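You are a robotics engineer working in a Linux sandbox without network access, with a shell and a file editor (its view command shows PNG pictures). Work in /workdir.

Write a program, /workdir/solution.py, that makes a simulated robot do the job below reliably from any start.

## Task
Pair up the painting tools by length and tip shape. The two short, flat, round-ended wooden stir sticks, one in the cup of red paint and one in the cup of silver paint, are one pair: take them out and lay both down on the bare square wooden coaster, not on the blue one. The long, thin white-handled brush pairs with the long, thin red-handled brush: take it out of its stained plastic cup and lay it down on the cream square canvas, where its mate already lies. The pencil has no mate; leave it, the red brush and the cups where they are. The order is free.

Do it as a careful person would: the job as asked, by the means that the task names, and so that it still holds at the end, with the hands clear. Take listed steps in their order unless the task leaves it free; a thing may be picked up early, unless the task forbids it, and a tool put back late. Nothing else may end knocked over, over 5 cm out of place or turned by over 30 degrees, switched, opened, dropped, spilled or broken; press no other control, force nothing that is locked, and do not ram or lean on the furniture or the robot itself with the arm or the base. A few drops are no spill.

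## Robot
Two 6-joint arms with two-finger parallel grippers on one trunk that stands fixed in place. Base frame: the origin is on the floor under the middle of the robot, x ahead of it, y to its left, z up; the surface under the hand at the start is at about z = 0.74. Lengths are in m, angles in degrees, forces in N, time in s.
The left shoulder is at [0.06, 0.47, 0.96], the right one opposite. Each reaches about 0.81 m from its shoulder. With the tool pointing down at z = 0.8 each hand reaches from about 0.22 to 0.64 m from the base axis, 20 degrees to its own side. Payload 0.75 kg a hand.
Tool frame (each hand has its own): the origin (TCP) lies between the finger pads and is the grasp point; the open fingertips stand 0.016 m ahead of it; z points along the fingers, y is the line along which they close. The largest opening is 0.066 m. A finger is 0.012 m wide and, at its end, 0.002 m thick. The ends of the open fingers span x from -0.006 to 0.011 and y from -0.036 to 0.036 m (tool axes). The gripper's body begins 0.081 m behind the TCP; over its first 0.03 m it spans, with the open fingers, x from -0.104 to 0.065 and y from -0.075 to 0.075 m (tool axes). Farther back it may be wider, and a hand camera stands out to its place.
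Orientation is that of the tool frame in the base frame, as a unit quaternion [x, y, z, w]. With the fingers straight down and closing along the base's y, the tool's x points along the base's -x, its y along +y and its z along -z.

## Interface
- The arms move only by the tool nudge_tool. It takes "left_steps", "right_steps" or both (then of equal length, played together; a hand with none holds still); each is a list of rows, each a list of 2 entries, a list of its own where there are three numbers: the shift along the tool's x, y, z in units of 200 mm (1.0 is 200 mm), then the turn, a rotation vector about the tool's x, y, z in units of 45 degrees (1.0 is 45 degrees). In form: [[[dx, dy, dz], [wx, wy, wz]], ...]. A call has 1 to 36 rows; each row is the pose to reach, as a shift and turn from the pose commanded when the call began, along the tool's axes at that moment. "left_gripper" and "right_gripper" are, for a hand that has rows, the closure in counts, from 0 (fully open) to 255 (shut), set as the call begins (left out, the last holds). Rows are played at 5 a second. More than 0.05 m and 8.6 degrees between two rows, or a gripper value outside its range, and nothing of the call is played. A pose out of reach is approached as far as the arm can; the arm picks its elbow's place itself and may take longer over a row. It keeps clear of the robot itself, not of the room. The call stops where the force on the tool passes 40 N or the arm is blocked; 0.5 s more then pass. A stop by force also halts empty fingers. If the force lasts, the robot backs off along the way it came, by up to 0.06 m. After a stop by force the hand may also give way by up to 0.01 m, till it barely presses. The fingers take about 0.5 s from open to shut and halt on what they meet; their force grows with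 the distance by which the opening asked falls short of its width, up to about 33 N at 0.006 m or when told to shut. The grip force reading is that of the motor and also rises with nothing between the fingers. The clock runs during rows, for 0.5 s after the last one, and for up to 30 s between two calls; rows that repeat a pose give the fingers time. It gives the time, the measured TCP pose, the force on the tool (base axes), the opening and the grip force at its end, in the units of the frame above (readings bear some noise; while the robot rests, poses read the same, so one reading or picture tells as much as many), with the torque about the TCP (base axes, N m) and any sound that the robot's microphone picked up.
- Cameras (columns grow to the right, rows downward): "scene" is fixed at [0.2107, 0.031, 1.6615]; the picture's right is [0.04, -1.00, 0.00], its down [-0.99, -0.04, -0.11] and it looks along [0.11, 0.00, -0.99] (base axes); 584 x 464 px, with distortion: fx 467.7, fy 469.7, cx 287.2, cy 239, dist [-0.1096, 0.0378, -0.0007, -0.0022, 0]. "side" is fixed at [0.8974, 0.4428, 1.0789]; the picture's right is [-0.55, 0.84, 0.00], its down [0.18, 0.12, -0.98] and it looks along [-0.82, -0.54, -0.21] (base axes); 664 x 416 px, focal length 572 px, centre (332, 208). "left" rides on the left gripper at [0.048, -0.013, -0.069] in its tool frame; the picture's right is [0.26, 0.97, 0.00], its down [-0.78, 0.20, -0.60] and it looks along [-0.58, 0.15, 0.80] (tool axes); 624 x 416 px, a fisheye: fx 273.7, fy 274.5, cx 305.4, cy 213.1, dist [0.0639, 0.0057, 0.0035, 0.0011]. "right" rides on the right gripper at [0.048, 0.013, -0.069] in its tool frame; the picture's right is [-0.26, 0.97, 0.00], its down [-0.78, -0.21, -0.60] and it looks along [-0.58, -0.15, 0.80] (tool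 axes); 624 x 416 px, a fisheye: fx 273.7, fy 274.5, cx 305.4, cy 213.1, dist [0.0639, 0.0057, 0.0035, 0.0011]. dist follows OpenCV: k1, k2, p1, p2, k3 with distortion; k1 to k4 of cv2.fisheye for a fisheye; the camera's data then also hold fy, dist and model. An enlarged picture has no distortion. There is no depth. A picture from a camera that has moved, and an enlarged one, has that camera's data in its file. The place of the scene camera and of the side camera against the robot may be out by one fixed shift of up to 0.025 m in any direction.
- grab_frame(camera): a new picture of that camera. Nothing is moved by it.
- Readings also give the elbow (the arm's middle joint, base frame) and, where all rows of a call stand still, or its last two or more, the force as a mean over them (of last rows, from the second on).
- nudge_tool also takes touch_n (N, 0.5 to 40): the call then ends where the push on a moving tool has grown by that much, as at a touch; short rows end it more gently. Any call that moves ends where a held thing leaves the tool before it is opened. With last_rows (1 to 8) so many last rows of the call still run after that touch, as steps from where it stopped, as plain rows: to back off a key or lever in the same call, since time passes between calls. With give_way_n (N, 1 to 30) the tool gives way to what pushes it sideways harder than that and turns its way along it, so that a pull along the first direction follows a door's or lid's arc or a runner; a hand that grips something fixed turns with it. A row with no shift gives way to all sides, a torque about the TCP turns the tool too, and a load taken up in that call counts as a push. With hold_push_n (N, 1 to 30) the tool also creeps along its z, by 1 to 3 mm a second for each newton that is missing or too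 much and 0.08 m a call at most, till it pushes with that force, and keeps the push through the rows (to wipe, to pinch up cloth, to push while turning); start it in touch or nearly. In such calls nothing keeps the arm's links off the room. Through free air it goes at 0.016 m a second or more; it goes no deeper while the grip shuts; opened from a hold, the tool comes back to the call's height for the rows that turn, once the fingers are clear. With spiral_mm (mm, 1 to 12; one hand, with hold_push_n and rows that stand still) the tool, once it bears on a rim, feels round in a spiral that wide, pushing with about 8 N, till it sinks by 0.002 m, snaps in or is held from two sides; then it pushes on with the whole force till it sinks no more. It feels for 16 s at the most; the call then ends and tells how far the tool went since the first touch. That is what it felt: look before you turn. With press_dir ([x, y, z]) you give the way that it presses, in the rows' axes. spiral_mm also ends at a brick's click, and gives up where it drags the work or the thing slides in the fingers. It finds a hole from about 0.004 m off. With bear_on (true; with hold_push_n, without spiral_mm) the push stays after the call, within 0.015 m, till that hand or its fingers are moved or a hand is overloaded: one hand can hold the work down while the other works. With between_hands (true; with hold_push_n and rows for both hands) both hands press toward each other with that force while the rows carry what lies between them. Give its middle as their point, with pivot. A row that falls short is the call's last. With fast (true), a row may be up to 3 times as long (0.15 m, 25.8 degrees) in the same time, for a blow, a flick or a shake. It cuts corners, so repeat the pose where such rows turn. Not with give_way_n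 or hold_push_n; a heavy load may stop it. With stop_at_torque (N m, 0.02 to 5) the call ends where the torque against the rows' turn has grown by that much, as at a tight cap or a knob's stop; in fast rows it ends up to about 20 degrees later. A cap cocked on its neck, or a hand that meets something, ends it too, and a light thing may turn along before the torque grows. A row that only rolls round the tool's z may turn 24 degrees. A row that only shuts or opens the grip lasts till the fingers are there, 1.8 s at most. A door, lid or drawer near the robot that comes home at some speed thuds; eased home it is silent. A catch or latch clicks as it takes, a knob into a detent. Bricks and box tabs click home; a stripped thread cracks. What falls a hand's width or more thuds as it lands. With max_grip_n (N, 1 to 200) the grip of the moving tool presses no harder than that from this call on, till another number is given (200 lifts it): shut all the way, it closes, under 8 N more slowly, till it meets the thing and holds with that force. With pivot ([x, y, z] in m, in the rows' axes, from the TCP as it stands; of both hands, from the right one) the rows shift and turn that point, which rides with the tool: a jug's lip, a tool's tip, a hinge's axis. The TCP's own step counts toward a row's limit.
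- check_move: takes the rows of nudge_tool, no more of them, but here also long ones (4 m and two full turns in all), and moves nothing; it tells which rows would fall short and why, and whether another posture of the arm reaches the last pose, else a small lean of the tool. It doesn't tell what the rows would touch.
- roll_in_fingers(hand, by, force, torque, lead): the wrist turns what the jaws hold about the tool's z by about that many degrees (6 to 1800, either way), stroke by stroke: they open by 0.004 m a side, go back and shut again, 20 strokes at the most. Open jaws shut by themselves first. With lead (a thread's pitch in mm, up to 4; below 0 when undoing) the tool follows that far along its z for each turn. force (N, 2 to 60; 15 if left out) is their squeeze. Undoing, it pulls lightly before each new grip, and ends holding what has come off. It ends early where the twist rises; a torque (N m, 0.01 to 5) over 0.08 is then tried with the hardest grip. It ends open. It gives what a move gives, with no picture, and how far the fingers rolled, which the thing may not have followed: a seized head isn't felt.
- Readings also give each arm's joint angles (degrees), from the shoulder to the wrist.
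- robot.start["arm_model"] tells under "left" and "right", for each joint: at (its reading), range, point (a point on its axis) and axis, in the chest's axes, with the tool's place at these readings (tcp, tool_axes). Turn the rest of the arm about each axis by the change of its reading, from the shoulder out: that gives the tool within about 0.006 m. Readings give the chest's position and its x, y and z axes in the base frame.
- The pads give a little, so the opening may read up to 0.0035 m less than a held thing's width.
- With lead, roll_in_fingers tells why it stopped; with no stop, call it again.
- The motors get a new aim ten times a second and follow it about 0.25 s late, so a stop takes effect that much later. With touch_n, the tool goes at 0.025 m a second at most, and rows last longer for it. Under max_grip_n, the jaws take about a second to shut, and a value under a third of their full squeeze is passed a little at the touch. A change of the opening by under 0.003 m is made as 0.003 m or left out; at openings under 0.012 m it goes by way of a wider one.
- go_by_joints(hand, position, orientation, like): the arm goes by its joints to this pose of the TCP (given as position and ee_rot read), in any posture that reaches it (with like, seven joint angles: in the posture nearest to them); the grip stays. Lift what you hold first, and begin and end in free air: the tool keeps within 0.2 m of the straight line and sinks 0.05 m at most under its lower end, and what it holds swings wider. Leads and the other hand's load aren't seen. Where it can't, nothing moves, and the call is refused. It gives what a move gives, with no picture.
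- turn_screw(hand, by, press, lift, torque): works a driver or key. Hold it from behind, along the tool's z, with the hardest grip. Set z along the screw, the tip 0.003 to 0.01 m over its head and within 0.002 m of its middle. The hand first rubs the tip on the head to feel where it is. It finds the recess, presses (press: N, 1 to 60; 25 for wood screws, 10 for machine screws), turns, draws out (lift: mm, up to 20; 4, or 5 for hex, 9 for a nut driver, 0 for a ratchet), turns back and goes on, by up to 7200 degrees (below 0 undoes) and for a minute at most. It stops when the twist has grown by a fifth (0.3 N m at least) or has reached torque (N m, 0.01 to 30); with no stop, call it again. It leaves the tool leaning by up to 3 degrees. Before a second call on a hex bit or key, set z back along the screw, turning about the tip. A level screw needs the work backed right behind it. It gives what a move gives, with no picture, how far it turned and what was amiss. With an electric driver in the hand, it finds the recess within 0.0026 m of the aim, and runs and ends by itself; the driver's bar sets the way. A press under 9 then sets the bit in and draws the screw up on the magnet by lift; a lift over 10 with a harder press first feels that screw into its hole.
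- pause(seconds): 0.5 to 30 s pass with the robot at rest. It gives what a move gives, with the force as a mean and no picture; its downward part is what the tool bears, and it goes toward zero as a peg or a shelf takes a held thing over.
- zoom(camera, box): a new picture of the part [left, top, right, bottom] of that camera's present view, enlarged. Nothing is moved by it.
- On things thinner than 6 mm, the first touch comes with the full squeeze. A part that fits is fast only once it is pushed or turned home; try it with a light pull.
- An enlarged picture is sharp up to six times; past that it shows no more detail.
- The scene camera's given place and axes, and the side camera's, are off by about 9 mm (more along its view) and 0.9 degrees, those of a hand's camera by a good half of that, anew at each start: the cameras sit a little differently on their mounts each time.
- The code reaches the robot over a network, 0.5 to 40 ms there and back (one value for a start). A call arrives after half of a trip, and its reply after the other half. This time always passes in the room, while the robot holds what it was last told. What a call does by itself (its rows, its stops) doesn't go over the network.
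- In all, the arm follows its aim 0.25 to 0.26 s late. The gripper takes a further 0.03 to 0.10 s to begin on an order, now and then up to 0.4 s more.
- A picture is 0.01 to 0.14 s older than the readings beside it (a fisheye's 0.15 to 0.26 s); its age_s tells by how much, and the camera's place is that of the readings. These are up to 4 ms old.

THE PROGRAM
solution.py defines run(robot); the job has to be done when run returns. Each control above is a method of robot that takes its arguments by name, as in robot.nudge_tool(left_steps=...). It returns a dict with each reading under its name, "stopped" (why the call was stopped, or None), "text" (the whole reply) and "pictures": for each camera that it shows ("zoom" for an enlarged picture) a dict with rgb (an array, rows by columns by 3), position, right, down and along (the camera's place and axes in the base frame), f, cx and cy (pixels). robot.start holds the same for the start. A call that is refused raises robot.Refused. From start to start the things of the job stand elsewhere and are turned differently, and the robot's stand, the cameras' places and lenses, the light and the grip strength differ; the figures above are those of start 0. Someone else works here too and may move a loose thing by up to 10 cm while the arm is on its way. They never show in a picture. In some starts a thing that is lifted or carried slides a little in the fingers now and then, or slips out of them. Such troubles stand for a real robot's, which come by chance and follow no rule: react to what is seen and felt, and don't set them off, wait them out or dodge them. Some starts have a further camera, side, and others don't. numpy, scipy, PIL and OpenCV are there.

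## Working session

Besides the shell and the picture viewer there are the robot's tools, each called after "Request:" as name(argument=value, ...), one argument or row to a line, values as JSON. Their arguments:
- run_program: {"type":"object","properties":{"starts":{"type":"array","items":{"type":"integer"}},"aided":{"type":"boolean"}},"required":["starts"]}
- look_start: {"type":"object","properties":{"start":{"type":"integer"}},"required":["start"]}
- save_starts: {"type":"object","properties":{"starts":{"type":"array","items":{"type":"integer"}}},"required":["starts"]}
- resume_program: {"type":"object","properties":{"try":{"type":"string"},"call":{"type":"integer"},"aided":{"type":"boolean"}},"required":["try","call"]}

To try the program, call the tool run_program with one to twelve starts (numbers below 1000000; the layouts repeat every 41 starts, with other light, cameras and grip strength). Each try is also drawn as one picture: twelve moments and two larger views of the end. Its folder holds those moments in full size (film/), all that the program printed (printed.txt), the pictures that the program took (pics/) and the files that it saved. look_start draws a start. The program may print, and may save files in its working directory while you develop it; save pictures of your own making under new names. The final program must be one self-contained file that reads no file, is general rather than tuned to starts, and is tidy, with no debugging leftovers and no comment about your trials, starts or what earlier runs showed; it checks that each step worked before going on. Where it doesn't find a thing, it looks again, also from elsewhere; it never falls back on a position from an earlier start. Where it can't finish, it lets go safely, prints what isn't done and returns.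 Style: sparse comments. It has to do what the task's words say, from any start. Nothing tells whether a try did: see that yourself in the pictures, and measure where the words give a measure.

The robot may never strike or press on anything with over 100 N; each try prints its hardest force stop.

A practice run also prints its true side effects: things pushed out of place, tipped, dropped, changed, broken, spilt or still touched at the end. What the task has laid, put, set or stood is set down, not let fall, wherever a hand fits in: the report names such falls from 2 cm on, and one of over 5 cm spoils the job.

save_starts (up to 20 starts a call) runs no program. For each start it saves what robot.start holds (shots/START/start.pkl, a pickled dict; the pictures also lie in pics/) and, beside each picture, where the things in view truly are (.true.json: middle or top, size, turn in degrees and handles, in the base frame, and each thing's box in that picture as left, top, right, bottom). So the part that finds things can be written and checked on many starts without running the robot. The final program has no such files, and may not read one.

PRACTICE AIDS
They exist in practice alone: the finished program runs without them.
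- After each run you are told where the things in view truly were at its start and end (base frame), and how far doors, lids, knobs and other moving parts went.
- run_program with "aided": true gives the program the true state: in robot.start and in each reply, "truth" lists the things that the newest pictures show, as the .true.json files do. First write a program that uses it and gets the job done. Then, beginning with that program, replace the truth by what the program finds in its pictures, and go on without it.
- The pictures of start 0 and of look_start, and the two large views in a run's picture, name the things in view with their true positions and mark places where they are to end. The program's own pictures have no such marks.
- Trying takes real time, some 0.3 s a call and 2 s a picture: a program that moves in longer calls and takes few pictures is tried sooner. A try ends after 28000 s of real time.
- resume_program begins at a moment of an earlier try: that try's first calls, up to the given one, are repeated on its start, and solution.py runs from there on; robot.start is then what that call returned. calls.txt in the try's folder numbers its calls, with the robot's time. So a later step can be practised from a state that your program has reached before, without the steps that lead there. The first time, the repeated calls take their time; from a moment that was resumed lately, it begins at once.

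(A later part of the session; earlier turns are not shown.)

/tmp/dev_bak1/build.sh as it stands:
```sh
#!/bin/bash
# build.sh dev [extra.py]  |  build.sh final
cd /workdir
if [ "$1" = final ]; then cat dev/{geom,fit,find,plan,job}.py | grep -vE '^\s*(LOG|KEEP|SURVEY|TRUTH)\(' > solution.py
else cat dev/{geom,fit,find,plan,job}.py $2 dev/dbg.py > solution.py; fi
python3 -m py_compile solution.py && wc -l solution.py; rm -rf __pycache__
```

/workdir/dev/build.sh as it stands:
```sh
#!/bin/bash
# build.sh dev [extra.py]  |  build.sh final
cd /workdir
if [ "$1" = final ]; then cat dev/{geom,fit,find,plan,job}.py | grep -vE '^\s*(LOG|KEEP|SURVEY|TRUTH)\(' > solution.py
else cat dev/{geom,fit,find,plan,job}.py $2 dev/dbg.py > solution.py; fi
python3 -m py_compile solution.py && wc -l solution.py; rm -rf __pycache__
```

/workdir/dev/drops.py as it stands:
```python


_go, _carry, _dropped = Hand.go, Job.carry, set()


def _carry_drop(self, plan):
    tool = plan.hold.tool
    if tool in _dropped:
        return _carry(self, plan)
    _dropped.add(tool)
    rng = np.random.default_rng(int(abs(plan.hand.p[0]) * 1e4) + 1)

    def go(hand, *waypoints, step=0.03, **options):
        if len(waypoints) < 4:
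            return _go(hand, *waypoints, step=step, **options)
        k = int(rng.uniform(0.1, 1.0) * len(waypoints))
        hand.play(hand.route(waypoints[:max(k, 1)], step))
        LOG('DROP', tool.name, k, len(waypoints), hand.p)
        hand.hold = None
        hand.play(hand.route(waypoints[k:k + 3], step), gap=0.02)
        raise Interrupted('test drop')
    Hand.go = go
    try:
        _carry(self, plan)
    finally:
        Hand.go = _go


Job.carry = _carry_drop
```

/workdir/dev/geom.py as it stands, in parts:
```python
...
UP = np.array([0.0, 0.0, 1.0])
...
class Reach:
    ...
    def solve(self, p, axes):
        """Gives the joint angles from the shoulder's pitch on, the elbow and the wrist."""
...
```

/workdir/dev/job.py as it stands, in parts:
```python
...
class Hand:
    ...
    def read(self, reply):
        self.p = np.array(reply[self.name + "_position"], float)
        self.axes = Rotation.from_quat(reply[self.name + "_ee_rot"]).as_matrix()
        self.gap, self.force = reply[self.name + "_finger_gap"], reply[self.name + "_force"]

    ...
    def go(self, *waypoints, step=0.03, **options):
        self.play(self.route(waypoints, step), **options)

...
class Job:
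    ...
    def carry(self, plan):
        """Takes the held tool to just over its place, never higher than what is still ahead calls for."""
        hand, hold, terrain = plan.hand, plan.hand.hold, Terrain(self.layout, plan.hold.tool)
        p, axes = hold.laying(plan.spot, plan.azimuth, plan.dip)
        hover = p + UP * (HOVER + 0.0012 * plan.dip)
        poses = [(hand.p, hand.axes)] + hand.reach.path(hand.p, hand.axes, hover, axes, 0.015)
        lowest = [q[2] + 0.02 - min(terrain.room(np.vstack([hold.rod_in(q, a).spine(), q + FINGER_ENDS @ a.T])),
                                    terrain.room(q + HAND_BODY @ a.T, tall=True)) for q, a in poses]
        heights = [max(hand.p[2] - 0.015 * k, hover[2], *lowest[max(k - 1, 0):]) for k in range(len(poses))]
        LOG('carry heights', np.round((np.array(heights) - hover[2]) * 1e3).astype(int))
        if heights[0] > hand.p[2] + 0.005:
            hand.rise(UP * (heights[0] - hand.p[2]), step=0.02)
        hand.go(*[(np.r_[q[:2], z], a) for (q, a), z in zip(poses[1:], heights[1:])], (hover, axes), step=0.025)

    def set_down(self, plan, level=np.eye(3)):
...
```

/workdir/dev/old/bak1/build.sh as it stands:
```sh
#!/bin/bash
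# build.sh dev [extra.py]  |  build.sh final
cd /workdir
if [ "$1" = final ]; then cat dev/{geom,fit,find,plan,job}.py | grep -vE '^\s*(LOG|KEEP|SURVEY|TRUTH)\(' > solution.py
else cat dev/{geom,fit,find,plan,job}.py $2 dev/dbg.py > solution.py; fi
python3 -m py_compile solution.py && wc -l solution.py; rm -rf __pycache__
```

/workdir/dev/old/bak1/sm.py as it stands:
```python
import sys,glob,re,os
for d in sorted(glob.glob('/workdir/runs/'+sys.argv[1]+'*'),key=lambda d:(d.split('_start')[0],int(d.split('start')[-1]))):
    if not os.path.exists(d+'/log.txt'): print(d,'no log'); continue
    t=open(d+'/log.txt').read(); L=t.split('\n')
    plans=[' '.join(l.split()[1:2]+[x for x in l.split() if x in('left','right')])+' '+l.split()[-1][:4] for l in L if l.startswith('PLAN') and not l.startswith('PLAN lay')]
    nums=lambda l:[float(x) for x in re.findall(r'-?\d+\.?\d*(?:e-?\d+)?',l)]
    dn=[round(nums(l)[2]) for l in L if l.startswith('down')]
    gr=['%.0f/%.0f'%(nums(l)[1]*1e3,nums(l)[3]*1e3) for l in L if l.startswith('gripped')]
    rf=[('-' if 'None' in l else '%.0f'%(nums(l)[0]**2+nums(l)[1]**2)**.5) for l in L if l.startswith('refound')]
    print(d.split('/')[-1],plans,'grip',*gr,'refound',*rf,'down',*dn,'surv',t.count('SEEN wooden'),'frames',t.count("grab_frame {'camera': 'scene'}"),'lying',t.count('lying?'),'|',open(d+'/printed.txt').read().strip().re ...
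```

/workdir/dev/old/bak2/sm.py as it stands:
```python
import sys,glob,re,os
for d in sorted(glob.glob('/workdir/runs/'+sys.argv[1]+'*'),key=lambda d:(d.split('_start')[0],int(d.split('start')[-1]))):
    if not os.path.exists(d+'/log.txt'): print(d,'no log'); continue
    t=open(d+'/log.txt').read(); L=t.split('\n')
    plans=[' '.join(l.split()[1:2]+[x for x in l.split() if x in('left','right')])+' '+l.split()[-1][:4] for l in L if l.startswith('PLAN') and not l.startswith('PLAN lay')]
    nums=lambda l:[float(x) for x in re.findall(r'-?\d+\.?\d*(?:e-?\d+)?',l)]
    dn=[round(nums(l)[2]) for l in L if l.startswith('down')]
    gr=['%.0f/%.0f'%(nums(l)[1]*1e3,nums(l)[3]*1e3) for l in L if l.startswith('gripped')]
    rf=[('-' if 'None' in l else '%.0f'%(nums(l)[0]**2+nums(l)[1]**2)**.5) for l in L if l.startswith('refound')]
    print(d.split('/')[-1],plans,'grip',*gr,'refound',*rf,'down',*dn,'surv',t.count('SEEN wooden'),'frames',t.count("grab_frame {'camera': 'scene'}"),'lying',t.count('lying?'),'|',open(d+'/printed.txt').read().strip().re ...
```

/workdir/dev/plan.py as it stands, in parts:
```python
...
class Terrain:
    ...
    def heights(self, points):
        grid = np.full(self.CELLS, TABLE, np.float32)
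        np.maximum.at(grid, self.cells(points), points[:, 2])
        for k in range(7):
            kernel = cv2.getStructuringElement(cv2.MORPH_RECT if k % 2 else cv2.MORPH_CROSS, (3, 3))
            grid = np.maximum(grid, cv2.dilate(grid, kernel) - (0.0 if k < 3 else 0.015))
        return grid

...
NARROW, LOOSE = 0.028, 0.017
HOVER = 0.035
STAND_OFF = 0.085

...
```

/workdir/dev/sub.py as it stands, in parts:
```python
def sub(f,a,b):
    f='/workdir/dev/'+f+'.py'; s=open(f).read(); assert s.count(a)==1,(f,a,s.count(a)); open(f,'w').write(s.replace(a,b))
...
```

```bash
cd /workdir/dev && cp -r /workdir/dev/*.py old/ 2>/dev/null; mkdir -p old/bak3 && cp geom.py fit.py find.py plan.py job.py old/bak3/ && python3 - <<'E'
exec(open('/workdir/dev/sub.py').read())
sub('job','''        hand.go(*[(np.r_[q[:2], z], a) for (q, a), z in zip(poses[1:], heights[1:])], (hover, axes), step=0.025)
''','''        poses = [(np.r_[q[:2], z], a) for (q, a), z in zip(poses, heights)]
        sags = np.diff([hand.reach.solve(*pose)[0][0] for pose in poses]) < 0
        hand.go(*[(q + UP * SAG * sag, a) for (q, a), sag in zip(poses[1:], sags)], (hover, axes), step=0.025)
''')
sub('job','''        """Takes the held tool to just over its place, never higher than what is still ahead calls for."""
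''','''        """Takes the held tool to just over its place, never higher than what is still ahead calls for.

        The arm hangs below its aim wherever the shoulder has to lift.
        """
''')
sub('plan','HOVER = 0.035\n','HOVER, SAG = 0.035, 0.02\n')
E
./build.sh dev dev/drops.py
```

```text
1643 solution.py
```

Request:
run_program(
  starts=[21,13,2,7,26,27],
)

```text
start 21: the program ran to its end; ended at 746 s after 515 calls; force stops 8, the hardest at 47 N; side effects: canvas was pushed out of place; white brush was dropped, not set down; art brush was let fall 8 cm into its place; picture: runs/020_start21/film.png
truly, at the start (base frame, m): red stir stick middle [0.346, 0.089, 0.791], turned -45.0 degrees; square coaster middle [0.537, -0.028, 0.743], turned -140.0 degrees; silver stir stick middle [0.383, -0.077, 0.791], turned 11.0 degrees; art brush middle [0.554, 0.208, 0.814], turned 110.0 degrees; stretched canvas middle [0.36, 0.3, 0.758], turned -90.0 degrees; silver paint cup middle [0.38, -0.06, 0.768], turned -90.0 degrees; craft brush middle [0.398, 0.3, 0.78], turned -90.0 degrees; pencil middle [0.35, -0.15, 0.744], turned -90.0 degrees; red paint cup middle [0.36, 0.1, 0.768], turned -30.0 degrees; stained cup middle [0.53, 0.2, 0.771], turned -90.0 degrees; sponge middle [0.545, -0.175, 0.756]; gold paint flip lid middle [0.582, 0.396, 0.836], turned to -0.0 degrees (shut 0.0, open 150.0); gold paint cap middle [0.582, 0.396, 0.824], turned -1.0 degrees; gold paint bottle middle [0.582, 0.396, 0.784], turned -1.0 degrees; pearl paint flip lid middle [0.607, 0.452, 0.836], turned to -0.0 degrees (shut 0.0, open 150.0); pearl paint cap middle [0.607, 0.452, 0.824], turned -5.0 degrees
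truly, at the end (base frame, m): red stir stick middle [0.522, -0.022, 0.749], turned 154.0 degrees; square coaster middle [0.538, -0.027, 0.743], turned -139.0 degrees; silver stir stick middle [0.522, -0.045, 0.747], turned 25.0 degrees; art brush middle [0.517, 0.219, 0.744], turned -176.0 degrees; stretched canvas middle [0.409, 0.281, 0.758], turned -86.0 degrees; black paint flip lid middle [0.505, -0.685, 0.836], turned to -0.0 degrees (shut 0.0, open 150.0); black paint cap middle [0.505, -0.685, 0.824], turned -115.0 degrees; white paint flip lid middle [0.551, -0.65, 0.836], turned to -0.0 degrees (shut 0.0, open 150.0); white paint cap middle [0.551, -0.65, 0.824], turned -101.0 degrees; black paint bottle middle [0.505, -0.685, 0.784], turned -115.0 degrees; blue paint flip lid middle [0.597, -0.615, 0.836], turned to -0.0 degrees (shut 0.0, open 150.0); white paint bottle middle [0.551, -0.65, 0.784], turned -101.0 degrees; blue paint cap middle [0.597, -0.615, 0.824], turned -87.0 degrees; kitchen scale tare button middle [0.508, -0.39, 0.759], slid to -0.0 (shut 0.0, open 0.002); round blank middle [0.555, -0.505, 0.743], turned -90.0 degrees; pearl paint flip lid middle [0.607, 0.452, 0.836], turned to -0.0 degrees (shut 0.0, open 150.0)
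truly, parts that move: gold paint flip lid turns from 0 (shut) to 150 (open) degrees: -0 at the start, -0 to -0 on the way, -0 at the end; pearl paint flip lid turns from 0 (shut) to 150 (open) degrees: -0 at the start, -0 to -0 on the way, -0 at the end; black paint flip lid turns from 0 (shut) to 150 (open) degrees: -0 at the start, -0 to -0 on the way, -0 at the end; white paint flip lid turns from 0 (shut) to 150 (open) degrees: -0 at the start, -0 to -0 on the way, -0 at the end; blue paint flip lid turns from 0 (shut) to 150 (open) degrees: -0 at the start, -0 to -0 on the way, -0 at the end; kitchen scale tare button slides from 0 (shut) to 2 (open) mm: -0 at the start, -0 to -0 on the way, -0 at the end; heat tool switch turns from 9 (shut) to -9 (open) degrees: 9 at the start, 9 to 9 on the way, 9 at the end
white brush: test drop
white brush: stopped in row 2 (left hand): the force on the tool passed its limit at 47 N (the readings are from after the stop); the commanded pose is now the measured one
white brush: stopped in row 2 (left hand): the force on the tool passed its limit at 40 N (the readings are from after the stop); the commanded pose is now the measured one
white brush: stopped in row 2 (left hand): the force on the tool passed its limit at 40 N (the readings are from after the stop); the commanded pose is now the measured one
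white brush: stopped in row 3 (left hand): the force on the tool passed its limit at 40 N (the readings are from after the stop); the commanded pose is now the measured one
white brush: stopped in row 3 (left hand): the force on the tool passed its limit at 40 N (the readings are from after the stop); the commanded pose is now the measured one
white brush: stopped in row 4 (left hand): the force on the tool passed its limit at 40 N (the readings are from after the stop); the commanded pose is now the measured one
white brush: stopped in row 3 (left hand): the force on the tool passed its limit at 40 N (the readings are from after the stop); the commanded pose is now the measured one
white brush: stopped in row 4 (left hand): the force on the tool passed its limit at 40 N (the readings are from after the stop); the commanded pose is now the measured one
silver stir stick: test drop
silver stir stick: it slipped out of the fingers
silver stir stick: the fingers missed it
silver stir stick: it slipped out of the fingers
red stir stick: test drop
Not done: the white brush is not seen lying on the canvas.

start 13: the program ran to its end; ended at 459 s after 262 calls; force stops 0; side effects: none; picture: runs/020_start13/film.png
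truly, at the start (base frame, m): red stir stick middle [0.296, -0.011, 0.791], turned -45.0 degrees; square coaster middle [0.579, -0.06, 0.743], turned -34.0 degrees; silver stir stick middle [0.333, -0.177, 0.791], turned 11.0 degrees; art brush middle [0.504, 0.108, 0.814], turned 110.0 degrees; stretched canvas middle [0.31, 0.2, 0.758], turned -90.0 degrees; craft brush middle [0.348, 0.2, 0.78], turned -90.0 degrees; gold paint flip lid middle [0.532, 0.296, 0.836], turned to -0.0 degrees (shut 0.0, open 150.0); gold paint cap middle [0.532, 0.296, 0.824], turned -1.0 degrees; stained cup middle [0.48, 0.1, 0.771], turned -90.0 degrees; silver paint cup middle [0.33, -0.16, 0.768], turned -90.0 degrees; gold paint bottle middle [0.532, 0.296, 0.784], turned -1.0 degrees; pearl paint flip lid middle [0.557, 0.352, 0.836], turned to -0.0 degrees (shut 0.0, open 150.0); red paint cup middle [0.31, 0.0, 0.768], turned -30.0 degrees; pearl paint cap middle [0.557, 0.352, 0.824], turned -5.0 degrees; pencil middle [0.3, -0.25, 0.744], turned -90.0 degrees; pearl paint bottle middle [0.557, 0.352, 0.784], turned -5.0 degrees
truly, at the end (base frame, m): red stir stick middle [0.585, -0.051, 0.747], turned -83.0 degrees; square coaster middle [0.58, -0.06, 0.743], turned -35.0 degrees; silver stir stick middle [0.587, -0.069, 0.747], turned -83.0 degrees; art brush middle [0.32, 0.247, 0.78], turned -99.0 degrees; stretched canvas middle [0.309, 0.201, 0.758], turned -90.0 degrees; black paint flip lid middle [0.455, -0.785, 0.836], turned to -0.0 degrees (shut 0.0, open 150.0); kitchen scale tare button middle [0.458, -0.49, 0.759], slid to -0.0 (shut 0.0, open 0.002); black paint cap middle [0.455, -0.785, 0.824], turned -115.0 degrees; white paint flip lid middle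 [0.501, -0.75, 0.836], turned to -0.0 degrees (shut 0.0, open 150.0); white paint cap middle [0.501, -0.75, 0.824], turned -101.0 degrees; blue paint flip lid middle [0.547, -0.715, 0.836], turned to -0.0 degrees (shut 0.0, open 150.0); blue paint cap middle [0.547, -0.715, 0.824], turned -87.0 degrees; round blank middle [0.505, -0.605, 0.743], turned -90.0 degrees; black paint bottle middle [0.455, -0.785, 0.784], turned -115.0 degrees; white paint bottle middle [0.501, -0.75, 0.784], turned -101.0 degrees; blue paint bottle middle [0.547, -0.715, 0.784], turned -87.0 degrees
truly, parts that move: gold paint flip lid turns from 0 (shut) to 150 (open) degrees: -0 at the start, -0 to -0 on the way, -0 at the end; pearl paint flip lid turns from 0 (shut) to 150 (open) degrees: -0 at the start, -0 to -0 on the way, -0 at the end; black paint flip lid turns from 0 (shut) to 150 (open) degrees: -0 at the start, -0 to -0 on the way, -0 at the end; kitchen scale tare button slides from 0 (shut) to 2 (open) mm: -0 at the start, -0 to -0 on the way, -0 at the end; white paint flip lid turns from 0 (shut) to 150 (open) degrees: -0 at the start, -0 to -0 on the way, -0 at the end; blue paint flip lid turns from 0 (shut) to 150 (open) degrees: -0 at the start, -0 to -0 on the way, -0 at the end
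white brush: test drop
silver stir stick: test drop
silver stir stick: it slipped out of the fingers
red stir stick: test drop
red stir stick: it slipped out of the fingers
red stir stick: it slipped out of the fingers
red stir stick: the fingers missed it

start 2: the program ran to its end; ended at 641 s after 353 calls; force stops 2, the hardest at 40 N; side effects: flat brush was pushed out of place; picture: runs/020_start2/film.png
truly, at the start (base frame, m): red stir stick middle [0.346, -0.011, 0.791], turned -45.0 degrees; square coaster middle [0.598, -0.023, 0.743], turned 163.0 degrees; silver stir stick middle [0.383, -0.177, 0.791], turned 11.0 degrees; art brush middle [0.554, 0.108, 0.814], turned 110.0 degrees; stretched canvas middle [0.36, 0.2, 0.758], turned -90.0 degrees; silver paint cup middle [0.38, -0.16, 0.768], turned -90.0 degrees; red paint cup middle [0.36, 0.0, 0.768], turned -30.0 degrees; pencil middle [0.35, -0.25, 0.744], turned -90.0 degrees; craft brush middle [0.398, 0.2, 0.78], turned -90.0 degrees; sponge middle [0.545, -0.275, 0.756]; stained cup middle [0.53, 0.1, 0.771], turned -90.0 degrees; gold paint flip lid middle [0.582, 0.296, 0.836], turned to -0.0 degrees (shut 0.0, open 150.0)
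truly, at the end (base frame, m): red stir stick middle [0.58, -0.013, 0.747], turned -51.0 degrees; square coaster middle [0.594, -0.028, 0.743], turned 163.0 degrees; silver stir stick middle [0.47, -0.112, 0.741], turned -91.0 degrees; art brush middle [0.333, 0.152, 0.78], turned 167.0 degrees; stretched canvas middle [0.35, 0.203, 0.758], turned -92.0 degrees; black paint flip lid middle [0.505, -0.785, 0.836], turned to -0.0 degrees (shut 0.0, open 150.0); black paint cap middle [0.505, -0.785, 0.824], turned -115.0 degrees; kitchen scale tare button middle [0.508, -0.49, 0.759], slid to -0.0 (shut 0.0, open 0.002); white paint flip lid middle [0.551, -0.75, 0.836], turned to -0.0 degrees (shut 0.0, open 150.0); white paint cap middle [0.551, -0.75, 0.824], turned -101.0 degrees; black paint bottle middle [0.505, -0.785, 0.784], turned -115.0 degrees; blue paint flip lid middle [0.597, -0.715, 0.836], turned to -0.0 degrees (shut 0.0, open 150.0); blue paint cap middle [0.597, -0.715, 0.824], turned -87.0 degrees; round blank middle [0.555, -0.605, 0.743], turned -90.0 degrees; white paint bottle middle [0.551, -0.75, 0.784], turned -101.0 degrees; blue paint bottle middle [0.597, -0.715, 0.784], turned -87.0 degrees
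truly, parts that move: gold paint flip lid turns from 0 (shut) to 150 (open) degrees: -0 at the start, -0 to -0 on the way, -0 at the end; black paint flip lid turns from 0 (shut) to 150 (open) degrees: -0 at the start, -0 to -0 on the way, -0 at the end; kitchen scale tare button slides from 0 (shut) to 2 (open) mm: -0 at the start, -0 to -0 on the way, -0 at the end; white paint flip lid turns from 0 (shut) to 150 (open) degrees: -0 at the start, -0 to -0 on the way, -0 at the end; pearl paint flip lid turns from 0 (shut) to 150 (open) degrees: -0 at the start, -0 to -0 on the way, -0 at the end; blue paint flip lid turns from 0 (shut) to 150 (open) degrees: -0 at the start, -0 to -0 on the way, -0 at the end
white brush: test drop
white brush: stopped in row 4 (left hand): the force on the tool passed its limit at 40 N (the readings are from after the stop); the commanded pose is now the measured one
silver stir stick: test drop
silver stir stick: the fingers missed it
silver stir stick: the fingers missed it
silver stir stick: the fingers missed it
silver stir stick: the fingers missed it
silver stir stick: the fingers missed it
silver stir stick: the fingers missed it
silver stir stick: stopped in row 1 (right hand): the force on the tool passed its limit at 40 N (the readings are from after the stop); the commanded pose is now the measured one
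silver stir stick: the fingers missed it
red stir stick: test drop
Not done: the silver stir stick is not seen lying on the wooden coaster.

start 7: the program ran to its end; ended at 514 s after 351 calls; force stops 5, the hardest at 44 N; side effects: white brush was dropped, not set down; art brush was let fall 6 cm into its place; picture: runs/020_start7/film.png
truly, at the start (base frame, m): red stir stick middle [0.296, 0.039, 0.791], turned -45.0 degrees; square coaster middle [0.516, -0.047, 0.743], turned 63.0 degrees; silver stir stick middle [0.333, -0.127, 0.791], turned 11.0 degrees; art brush middle [0.504, 0.158, 0.814], turned 110.0 degrees; stretched canvas middle [0.31, 0.25, 0.758], turned -90.0 degrees; silver paint cup middle [0.33, -0.11, 0.768], turned -90.0 degrees; craft brush middle [0.347, 0.25, 0.78], turned -90.0 degrees; pencil middle [0.3, -0.2, 0.744], turned -90.0 degrees; red paint cup middle [0.31, 0.05, 0.768], turned -30.0 degrees; stained cup middle [0.48, 0.15, 0.771], turned -90.0 degrees; sponge middle [0.495, -0.225, 0.756]; gold paint flip lid middle [0.532, 0.346, 0.836], turned to -0.0 degrees (shut 0.0, open 150.0); gold paint cap middle [0.532, 0.346, 0.824], turned -1.0 degrees; gold paint bottle middle [0.532, 0.346, 0.784], turned -1.0 degrees; pearl paint flip lid middle [0.557, 0.402, 0.836], turned to -0.0 degrees (shut 0.0, open 150.0); sanding block middle [0.595, -0.225, 0.755], turned -86.0 degrees
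truly, at the end (base frame, m): red stir stick middle [0.515, -0.024, 0.747], turned -94.0 degrees; square coaster middle [0.516, -0.043, 0.743], turned 61.0 degrees; silver stir stick middle [0.517, -0.057, 0.747], turned 77.0 degrees; art brush middle [0.39, 0.206, 0.744], turned -3.0 degrees; stretched canvas middle [0.285, 0.263, 0.758], turned -89.0 degrees; black paint flip lid middle [0.455, -0.735, 0.836], turned to -0.0 degrees (shut 0.0, open 150.0); black paint cap middle [0.455, -0.735, 0.824], turned -115.0 degrees; white paint flip lid middle [0.501, -0.7, 0.836], turned to -0.0 degrees (shut 0.0, open 150.0); white paint cap middle [0.501, -0.7, 0.824], turned -101.0 degrees; blue paint flip lid middle [0.547, -0.665, 0.836], turned to -0.0 degrees (shut 0.0, open 150.0); black paint bottle middle [0.455, -0.735, 0.784], turned -115.0 degrees; blue paint cap middle [0.547, -0.665, 0.824], turned -87.0 degrees; kitchen scale tare button middle [0.458, -0.44, 0.759], slid to -0.0 (shut 0.0, open 0.002); white paint bottle middle [0.501, -0.7, 0.784], turned -101.0 degrees; round blank middle [0.505, -0.555, 0.743], turned -90.0 degrees; pearl paint flip lid middle [0.557, 0.402, 0.836], turned to -0.0 degrees (shut 0.0, open 150.0)
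truly, parts that move: gold paint flip lid turns from 0 (shut) to 150 (open) degrees: -0 at the start, -0 to -0 on the way, -0 at the end; pearl paint flip lid turns from 0 (shut) to 150 (open) degrees: -0 at the start, -0 to -0 on the way, -0 at the end; black paint flip lid turns from 0 (shut) to 150 (open) degrees: -0 at the start, -0 to -0 on the way, -0 at the end; kitchen scale tare button slides from 0 (shut) to 2 (open) mm: -0 at the start, -0 to -0 on the way, -0 at the end; blue paint flip lid turns from 0 (shut) to 150 (open) degrees: -0 at the start, -0 to -0 on the way, -0 at the end; white paint flip lid turns from 0 (shut) to 150 (open) degrees: -0 at the start, -0 to -0 on the way, -0 at the end
white brush: test drop
white brush: it slipped out of the fingers
white brush: it slipped out of the fingers
white brush: stopped in row 3 (left hand): the force on the tool passed its limit at 44 N (the readings are from after the stop); the commanded pose is now the measured one
white brush: stopped in row 4 (left hand): the force on the tool passed its limit at 40 N (the readings are from after the stop); the commanded pose is now the measured one
white brush: stopped in row 3 (left hand): the force on the tool passed its limit at 40 N (the readings are from after the stop); the commanded pose is now the measured one
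white brush: stopped in row 3 (left hand): the force on the tool passed its limit at 42 N (the readings are from after the stop); the commanded pose is now the measured one
white brush: stopped in row 5 (left hand): the force on the tool passed its limit at 40 N (the readings are from after the stop); the commanded pose is now the measured one
white brush: the arm fell short
silver stir stick: test drop
red stir stick: test drop
Not done: the white brush is not seen lying on the canvas.

start 26: the program ran to its end; ended at 303 s after 187 calls; force stops 0; side effects: none; picture: runs/020_start26/film.png
truly, at the start (base frame, m): red stir stick middle [0.296, 0.089, 0.791], turned -45.0 degrees; square coaster middle [0.462, 0.066, 0.743], turned 141.0 degrees; silver stir stick middle [0.333, -0.077, 0.791], turned 11.0 degrees; art brush middle [0.504, 0.208, 0.814], turned 110.0 degrees; stretched canvas middle [0.31, 0.3, 0.758], turned -90.0 degrees; silver paint cup middle [0.33, -0.06, 0.768], turned -90.0 degrees; pencil middle [0.3, -0.15, 0.744], turned -90.0 degrees; gold paint flip lid middle [0.532, 0.396, 0.836], turned to -0.0 degrees (shut 0.0, open 150.0); gold paint cap middle [0.532, 0.396, 0.824], turned -1.0 degrees; pearl paint flip lid middle [0.557, 0.452, 0.836], turned to -0.0 degrees (shut 0.0, open 150.0); red paint cup middle [0.31, 0.1, 0.768], turned -30.0 degrees; pearl paint cap middle [0.557, 0.452, 0.824], turned -5.0 degrees; sponge middle [0.495, -0.175, 0.756]; gold paint bottle middle [0.532, 0.396, 0.784], turned -1.0 degrees; pearl paint bottle middle [0.557, 0.452, 0.784], turned -5.0 degrees; craft brush middle [0.347, 0.3, 0.78], turned -90.0 degrees
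truly, at the end (base frame, m): red stir stick middle [0.476, 0.064, 0.747], turned 106.0 degrees; square coaster middle [0.467, 0.072, 0.743], turned 141.0 degrees; silver stir stick middle [0.463, 0.085, 0.747], turned 109.0 degrees; art brush middle [0.305, 0.263, 0.78], turned -105.0 degrees; stretched canvas middle [0.31, 0.3, 0.758], turned -90.0 degrees; black paint flip lid middle [0.455, -0.685, 0.836], turned to -0.0 degrees (shut 0.0, open 150.0); black paint cap middle [0.455, -0.685, 0.824], turned -115.0 degrees; white paint flip lid middle [0.501, -0.65, 0.836], turned to -0.0 degrees (shut 0.0, open 150.0); white paint cap middle [0.501, -0.65, 0.824], turned -101.0 degrees; black paint bottle middle [0.455, -0.685, 0.784], turned -115.0 degrees; blue paint flip lid middle [0.547, -0.615, 0.836], turned to -0.0 degrees (shut 0.0, open 150.0); blue paint cap middle [0.547, -0.615, 0.824], turned -87.0 degrees; white paint bottle middle [0.501, -0.65, 0.784], turned -101.0 degrees; pearl paint flip lid middle [0.557, 0.452, 0.836], turned to -0.0 degrees (shut 0.0, open 150.0); gold paint flip lid middle [0.532, 0.396, 0.836], turned to -0.0 degrees (shut 0.0, open 150.0); pearl paint cap middle [0.557, 0.452, 0.824], turned -5.0 degrees
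truly, parts that move: gold paint flip lid turns from 0 (shut) to 150 (open) degrees: -0 at the start, -0 to -0 on the way, -0 at the end; pearl paint flip lid turns from 0 (shut) to 150 (open) degrees: -0 at the start, -0 to -0 on the way, -0 at the end; black paint flip lid turns from 0 (shut) to 150 (open) degrees: -0 at the start, -0 to -0 on the way, -0 at the end; kitchen scale tare button slides from 0 (shut) to 2 (open) mm: -0 at the start, -0 to -0 on the way, -0 at the end; white paint flip lid turns from 0 (shut) to 150 (open) degrees: -0 at the start, -0 to -0 on the way, -0 at the end; blue paint flip lid turns from 0 (shut) to 150 (open) degrees: -0 at the start, -0 to -0 on the way, -0 at the end
white brush: test drop
white brush: it is not where it was seen
silver stir stick: test drop
red stir stick: test drop

start 27: the program ran to its end; ended at 449 s after 267 calls; force stops 1, the hardest at 40 N; side effects: flat brush was pushed out of place; picture: runs/020_start27/film.png
truly, at the start (base frame, m): red stir stick middle [0.296, -0.011, 0.791], turned -45.0 degrees; square coaster middle [0.586, -0.014, 0.743], turned 37.0 degrees; silver stir stick middle [0.333, -0.177, 0.791], turned 11.0 degrees; art brush middle [0.504, 0.108, 0.814], turned 110.0 degrees; stretched canvas middle [0.31, 0.2, 0.758], turned -90.0 degrees; craft brush middle [0.347, 0.2, 0.78], turned -90.0 degrees; silver paint cup middle [0.33, -0.16, 0.768], turned -90.0 degrees; red paint cup middle [0.31, 0.0, 0.768], turned -30.0 degrees; gold paint flip lid middle [0.532, 0.296, 0.836], turned to -0.0 degrees (shut 0.0, open 150.0); pencil middle [0.3, -0.25, 0.744], turned -90.0 degrees; gold paint cap middle [0.532, 0.296, 0.824], turned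 -1.0 degrees; stained cup middle [0.48, 0.1, 0.771], turned -90.0 degrees; pearl paint flip lid middle [0.557, 0.352, 0.836], turned to -0.0 degrees (shut 0.0, open 150.0); gold paint bottle middle [0.532, 0.296, 0.784], turned -1.0 degrees; pearl paint cap middle [0.557, 0.352, 0.824], turned -5.0 degrees; sponge middle [0.495, -0.275, 0.756]
truly, at the end (base frame, m): red stir stick middle [0.583, -0.03, 0.747], turned -41.0 degrees; square coaster middle [0.575, -0.02, 0.743], turned 35.0 degrees; silver stir stick middle [0.562, 0.003, 0.747], turned 123.0 degrees; art brush middle [0.319, 0.177, 0.78], turned -60.0 degrees; stretched canvas middle [0.309, 0.181, 0.758], turned -80.0 degrees; white paint flip lid middle [0.501, -0.75, 0.836], turned to -0.0 degrees (shut 0.0, open 150.0); kitchen scale tare button middle [0.458, -0.49, 0.759], slid to -0.0 (shut 0.0, open 0.002); white paint cap middle [0.501, -0.75, 0.824], turned -101.0 degrees; blue paint flip lid middle [0.547, -0.715, 0.836], turned to -0.0 degrees (shut 0.0, open 150.0); blue paint cap middle [0.547, -0.715, 0.824], turned -87.0 degrees; black paint bottle middle [0.455, -0.785, 0.784], turned -115.0 degrees; round blank middle [0.505, -0.605, 0.743], turned -90.0 degrees; white paint bottle middle [0.501, -0.75, 0.784], turned -101.0 degrees; blue paint bottle middle [0.547, -0.715, 0.784], turned -87.0 degrees; kitchen scale middle [0.523, -0.445, 0.749], turned -90.0 degrees; red paint tube middle [0.623, 0.61, 0.83], turned 173.0 degrees
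truly, parts that move: gold paint flip lid turns from 0 (shut) to 150 (open) degrees: -0 at the start, -0 to -0 on the way, -0 at the end; pearl paint flip lid turns from 0 (shut) to 150 (open) degrees: -0 at the start, -0 to -0 on the way, -0 at the end; black paint flip lid turns from 0 (shut) to 150 (open) degrees: -0 at the start, -0 to -0 on the way, -0 at the end; kitchen scale tare button slides from 0 (shut) to 2 (open) mm: -0 at the start, -0 to -0 on the way, -0 at the end; white paint flip lid turns from 0 (shut) to 150 (open) degrees: -0 at the start, -0 to -0 on the way, -0 at the end; blue paint flip lid turns from 0 (shut) to 150 (open) degrees: -0 at the start, -0 to -0 on the way, -0 at the end
white brush: test drop
white brush: stopped in row 7 (left hand): the force on the tool passed its limit at 40 N (the readings are from after the stop); the commanded pose is now the measured one
silver stir stick: test drop
silver stir stick: the fingers missed it
silver stir stick: it slipped out of the fingers
silver stir stick: the fingers missed it
red stir stick: test drop
```

View /workdir/runs/020_start21/film.png

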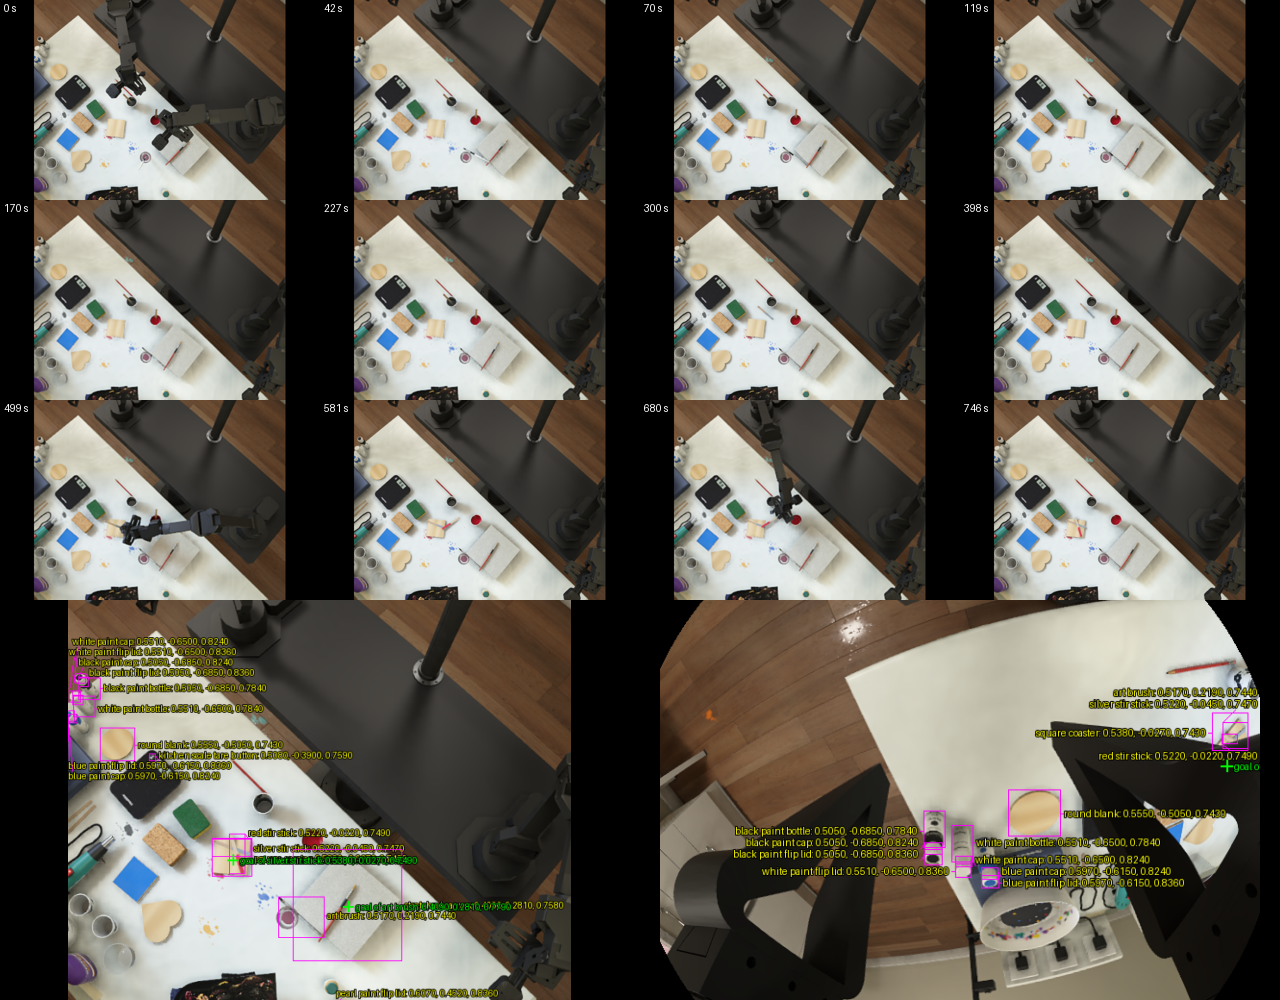

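```bash
cd /workdir && python3 dev/sm.py 020 v | cut -c1-200; cat dev/v.py
```

```text
020_start2 surv 17 frames 17 
   white l 70/50/0.0 c0.50 g4.9/46/2 DROP 
   white l 114/19/-15 c4.13 [ stopped in row 4 (left hand): the force on the tool passed its limit ] 
   white l 114/19/0 c4.30 g4.3/11/22 rf101 rf49 rf48 dn-4 
   silver r 58/20/0.0 c0.91 g8.7/23/6 DROP 
   silver r -114/25/-45 c23.3 
   silver r 102/57/-30 c10.1 
   silver r 66/25/-30 c10.6 
   silver r 102/57/-45 c14.8 
   silver r 102/57/-15 c7.19 
   silver r 102/57/-45 c19.6 
   silver r -102/57/-15 c8.97 [ stopped in row 1 (right hand): the force on the tool passed its limit] 
   silver r -102/57/0 c6.72 
   red r 46/20/0.0 c7.02 g8.7/18/4 DROP 
   red r 66/14/0 c11.8 g8.4/15/20 rf11 dn-1
020_start7 surv 14 frames 14 
   white l 66/50/0.0 c0.43 g7.0/53/4 DROP 
   white l 90/19/0 c7.30 g5.3/20/17 [ stopped in row 14 (left hand): the held thing left the tool; the comm] 
   white l 78/35/0 c2.11 g5.3/35/13 [ stopped in row 9 (left hand): the held thing left the tool; the comma] 
   white l 90/80/0 c5.96 [ stopped in row 3 (left hand): the force on the tool passed its limit ] 
   white l 90/80/0 c5.96 [ stopped in row 4 (left hand): the force on the tool passed its limit ] 
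   white l 90/80/0 c5.96 [ stopped in row 3 (left hand): the force on the tool passed its limit ] 
   white l 90/80/0 c5.96 [ stopped in row 3 (left hand): the force on the tool passed its limit ] 
   white l 90/80/0 c5.97 [ stopped in row 5 (left hand): the force on the tool passed its limit ] 
   white l 102/80/-45 c21.8 
   silver r 62/20/0.0 c1.18 g6.4/21/-2 DROP 
   silver r 66/40/0 c2.97 g8.6/43/20 rf3 dn1 
   red l 54/20/0.0 c0.78 g8.8/23/6 DROP 
   red r 78/14/30 c14.0 g8.6/16/12 rf14 dn1
020_start13 surv 11 frames 11 
   white l 62/50/0.0 c0.48 g6.4/50/4 DROP 
   white l 90/80/0 c0.37 g6.4/79/12 rf2 dn-6 
   silver r 54/20/0.0 c1.91 g7.3/22/0 DROP 
   silver r 114/57/0 c6.69 g8.6/58/17 [ stopped in row 4 (right hand): the held thing left the tool; the comm] 
   silver r 114/57/0 c6.34 g8.6/59/16 rf11 dn3 
   red r 50/20/0.0 c0.95 g8.6/21/5 DROP 
   red r -90/78/0 c9.26 g8.6/79/15 [ stopped in row 22 (right hand): the held thing left the tool; the com] 
   red r 114/57/0 c4.94 g8.6/53/18 [ stopped in row 25 (right hand): the held thing left the tool; the com] 
   red r 66/25/45 c12.0 
   red r 56/25/15 c8.12 g8.6/30/17 rf4 dn-0
020_start21 surv 18 frames 19 
   white l 70/50/0.0 c0.64 g5.5/50/5 DROP 
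   white l 90/35/0 c6.80 [ stopped in row 2 (left hand): the force on the tool passed its limit ] 
   white l 90/35/0 c6.80 [ stopped in row 2 (left hand): the force on the tool passed its limit ] 
   white l 90/35/0 c6.80 [ stopped in row 2 (left hand): the force on the tool passed its limit ] 
   white l 90/35/0 c6.80 [ stopped in row 3 (left hand): the force on the tool passed its limit ] 
   white l 90/35/0 c6.80 [ stopped in row 3 (left hand): the force on the tool passed its limit ] 
   white l 90/35/0 c6.80 [ stopped in row 4 (left hand): the force on the tool passed its limit ] 
   white l 90/19/0 c7.30 [ stopped in row 3 (left hand): the force on the tool passed its limit ] 
   white l 90/19/0 c7.30 [ stopped in row 4 (left hand): the force on the tool passed its limit ] 
   silver r 58/20/0.0 c4.45 g8.7/19/6 DROP 
   silver l -114/97/0 c6.80 g8.5/101/4 [ stopped in row 4 (left hand): the held thing left the tool; the comma] 
   silver l -114/97/0 c9.88 
   silver l 114/97/-30 c17.2 [ stopped in row 2 (left hand): the held thing left the tool; the comma] 
   silver l 114/97/0 c19.1 g8.5/103/-1 rf4 dn1 
   red l 50/20/0.0 c0.62 g8.5/19/2 DROP 
   red r -78/14/0 c21.1 g8.5/14/17 rf190 rf8 dn1
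020_start26 surv 8 frames 8 
   white l 66/50/0.0 c0.41 g5.9/53/2 DROP 
   white l 78/19/0 c2.10 
   white l 90/80/0 c0.53 g6.2/80/12 rf0 dn0 
   silver r 62/20/0.0 c0.71 g7.4/20/2 DROP 
   silver l -102/57/15 c1.85 g8.6/55/14 rf2 dn1 
   red l 62/20/0.0 c0.20 g5.9/19/-1 DROP 
   red l 90/40/0 c0.68 g8.6/41/16 rf10 dn1
020_start27 surv 12 frames 12 
   white l 62/50/0.0 c0.66 g5.4/55/2 DROP 
   white l 90/35/0 c6.63 [ stopped in row 7 (left hand): the force on the tool passed its limit ] 
   white l 78/35/0 c0.79 g4.7/36/15 rf- rf- dn-5 
   silver r 54/20/0.0 c1.13 g6.8/16/-2 DROP 
   silver r -114/57/15 c5.04 
   silver r -114/57/15 c4.92 g10.1/65/7 [ stopped in row 4 (right hand): the held thing left the tool; the comm] 
   silver r -114/57/0 c4.46 
   silver r -114/57/0 c4.26 g8.6/62/10 rf9 dn3 
   red r 46/20/0.0 c0.99 g7.2/22/-1 DROP 
   red r 66/14/0 c2.76 g8.6/14/16 rf3 dn-0
import sys,pickle; sys.path.insert(0,'dev')
from mont import show
L=pickle.load(open(sys.argv[1]+'/log.pkl','rb'))
cols=int(sys.argv[2]); sc=float(sys.argv[3]); idx=[int(a) for a in sys.argv[4:]]
show([L[i]['pic']['rgb'] for i in idx],cols,scale=sc,labels=[f"{i} {L[i].get('tag','')}" for i in idx])
```

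```bash
cd /workdir && for r in 020_start21 020_start7 020_start2 020_start27; do echo == $r; grep -nE "move|PLAN|SEEN (white|canvas)|  rod|pic" runs/$r/log.txt | sed -E 's/ +/ /g' | cut -c1-150 | grep -B9 -m1 "force on the tool" | grep -v "pic .*scene"; done
```

```text
== 020_start21
83: move left 5 [0.474 0.263 0.793] [-1.919 -1.447 2.013] 0.1774 0.066 [-13.5, 5.6, 4.7] None 53.9
84: pic 16 call 32 zoom {'camera': 'left', 'box': [169, 27, 457, 316]}
85: rod white brush [-2.562 1.085 5.211] [0.179 0.059 0.952 0. ] 0.7653 like 0.0
87: move left 2 [0.481 0.261 0.789] [ 2.589 -3.829 8.561] 1.0444 0.066 [0.5, -0.5, 15.1] None 55.3
88: move left 2 [0.479 0.261 0.785] [ 5.596 -5.411 10.909] 1.4559 0.066 [0.0, -0.9, 10.9] None 56.2
89: pic 17 call 35 zoom {'camera': 'left', 'box': [152, 22, 445, 316]}
90: rod white brush [-0.728 4.762 -4.003] [-0.871 -0.19 0.021 0. ] 0.7992 like 0.1499
92: move left 3 [0.476 0.261 0.784] [ 2.296 -5.711 9.509] 1.0251 0.0283 [3.2, -2.7, 11.2] None 59.5
93: move left 6 [0.478 0.262 0.782] [ 4.551 -11.507 28.252] 1.9762 0.0299 [-3.5, -3.1, 37.8] None 61.2
95: move left 2 [0.478 0.261 0.785] [ 5.051 -11.907 35.252] 2.2004 0.0283 [-6.4, 4.3, 7.2] stopped in row 2 (left hand): the force on the tool passed 
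== 020_start7
220:SEEN canvas [0.268 0.247 0.776] 0 False
221:SEEN white brush [0.381 0.185 0.744] -103 False False
224:PLAN white brush 50 left 90 0.08 0 [0.265 0.252 0.776] 21.2045 0.0 5.9652
225: move left 20 [0.383 0.184 0.848] [ 2.249 -0.112 6.7 ] 0.7042 0.0658 [3.2, -2.5, 5.7] None 142.4
226: pic 36 call 88 zoom {'camera': 'left', 'box': [140, 0, 520, 380]}
227: rod white brush [ 6.546 -2.812 -10.985] [-0.339 0.076 0.528 0. ] 0.6494 like 0.964
229: move left 5 [0.387 0.182 0.788] [ 1.381 -0.537 6.286] 0.6056 0.0658 [-3.0, 3.9, 11.5] None 144.9
230: pic 37 call 90 zoom {'camera': 'left', 'box': [156, 0, 508, 351]}
231: rod white brush [-2.194 0.285 -8.944] [-0.812 0.18 0.948 0. ] 0.6705 like 0.6364
234: move left 3 [0.391 0.179 0.78 ] [ 6.542 -4.108 27.922] 1.7778 0.066 [-6.6, 6.8, 13.2] stopped in row 3 (left hand): the force on the tool passed 
== 020_start2
96: pic 17 call 33 zoom {'camera': 'left', 'box': [122, 12, 486, 377]}
97: rod white brush [ -3.424 6.845 -15.972] [-0.19 -0.126 -0.944 0. ] 0.8341 like 0.6387
99: move left 6 [0.582 0.179 0.786] [ 0.627 -4.988 5.866] 1.1571 0.0661 [4.4, -3.7, 5.1] None 63.6
100: pic 18 call 35 zoom {'camera': 'left', 'box': [150, 75, 463, 388]}
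101: rod white brush [ 1.845 -4.126 -6.843] [-0.152 -0.821 -1.728 0. ] 0.807 like 0.8382
103: move left 3 [0.586 0.18 0.757] [-1.997 -0.95 2.117] 0.6124 0.0661 [-20.9, 11.9, 4.1] None 65.1
104: pic 19 call 37 zoom {'camera': 'left', 'box': [165, 94, 487, 415]}
105: rod white brush [-0.31 -2.731 -0.398] [ 0.274 -1.134 -0.265 0. ] 0.7584 like 0.792
107: move left 3 [0.587 0.179 0.756] [-0.597 -1.95 1.717] 0.4889 0.0331 [3.1, -2.1, 3.4] None 67.6
109: move left 4 [0.592 0.173 0.755] [-1.184 -2.487 12.284] 0.604 0.0336 [1.1, -1.1, 2.4] stopped in row 4 (left hand): the force on the tool passed i
== 020_start27
86: rod white brush [ 6.676 -17. -4.57 ] [-2.885 -0.43 6.978 0. ] 0.8844 like 0.0
88: move left 5 [0.441 0.171 0.791] [ 5.085 -1.157 7.816] 0.7605 0.0659 [5.5, -0.7, 15.5] None 56.3
89: pic 16 call 33 zoom {'camera': 'left', 'box': [169, 36, 444, 310]}
90: rod white brush [1.158 6.158 6.238] [ 0.742 0.052 -2.959 0. ] 0.7061 like 0.0
92: move left 2 [0.442 0.172 0.785] [ 3.409 -4.349 14.575] 1.5768 0.0659 [-5.7, 3.5, 17.4] None 57.8
93: move left 2 [0.443 0.171 0.783] [ 1.833 -8.241 20.135] 2.3306 0.0659 [-18.3, 10.3, 21.6] None 58.7
94: pic 17 call 36 zoom {'camera': 'left', 'box': [177, 39, 453, 315]}
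95: rod white brush [-0.225 1.65 -3.757] [-0.926 -0.176 0.752 0. ] 0.7483 like 0.1316
97: move left 3 [0.442 0.17 0.783] [ 0.933 -9.841 19.735] 1.9558 0.0292 [-18.7, 9.4, 21.0] None 62.4
99: move left 7 [0.457 0.176 0.768] [ 14.469 -10.103 28.871] 3.9389 0.0281 [7.8, -5.6, -3.8] stopped in row 7 (left hand): the force on the tool passe
```

```bash
cd /workdir && dev/build.sh dev; df -h /workdir | tail -1; du -sh runs
```

```text
1614 solution.py
/dev/vda        252G  6.9G   75G   9% /
5.4G	runs
```

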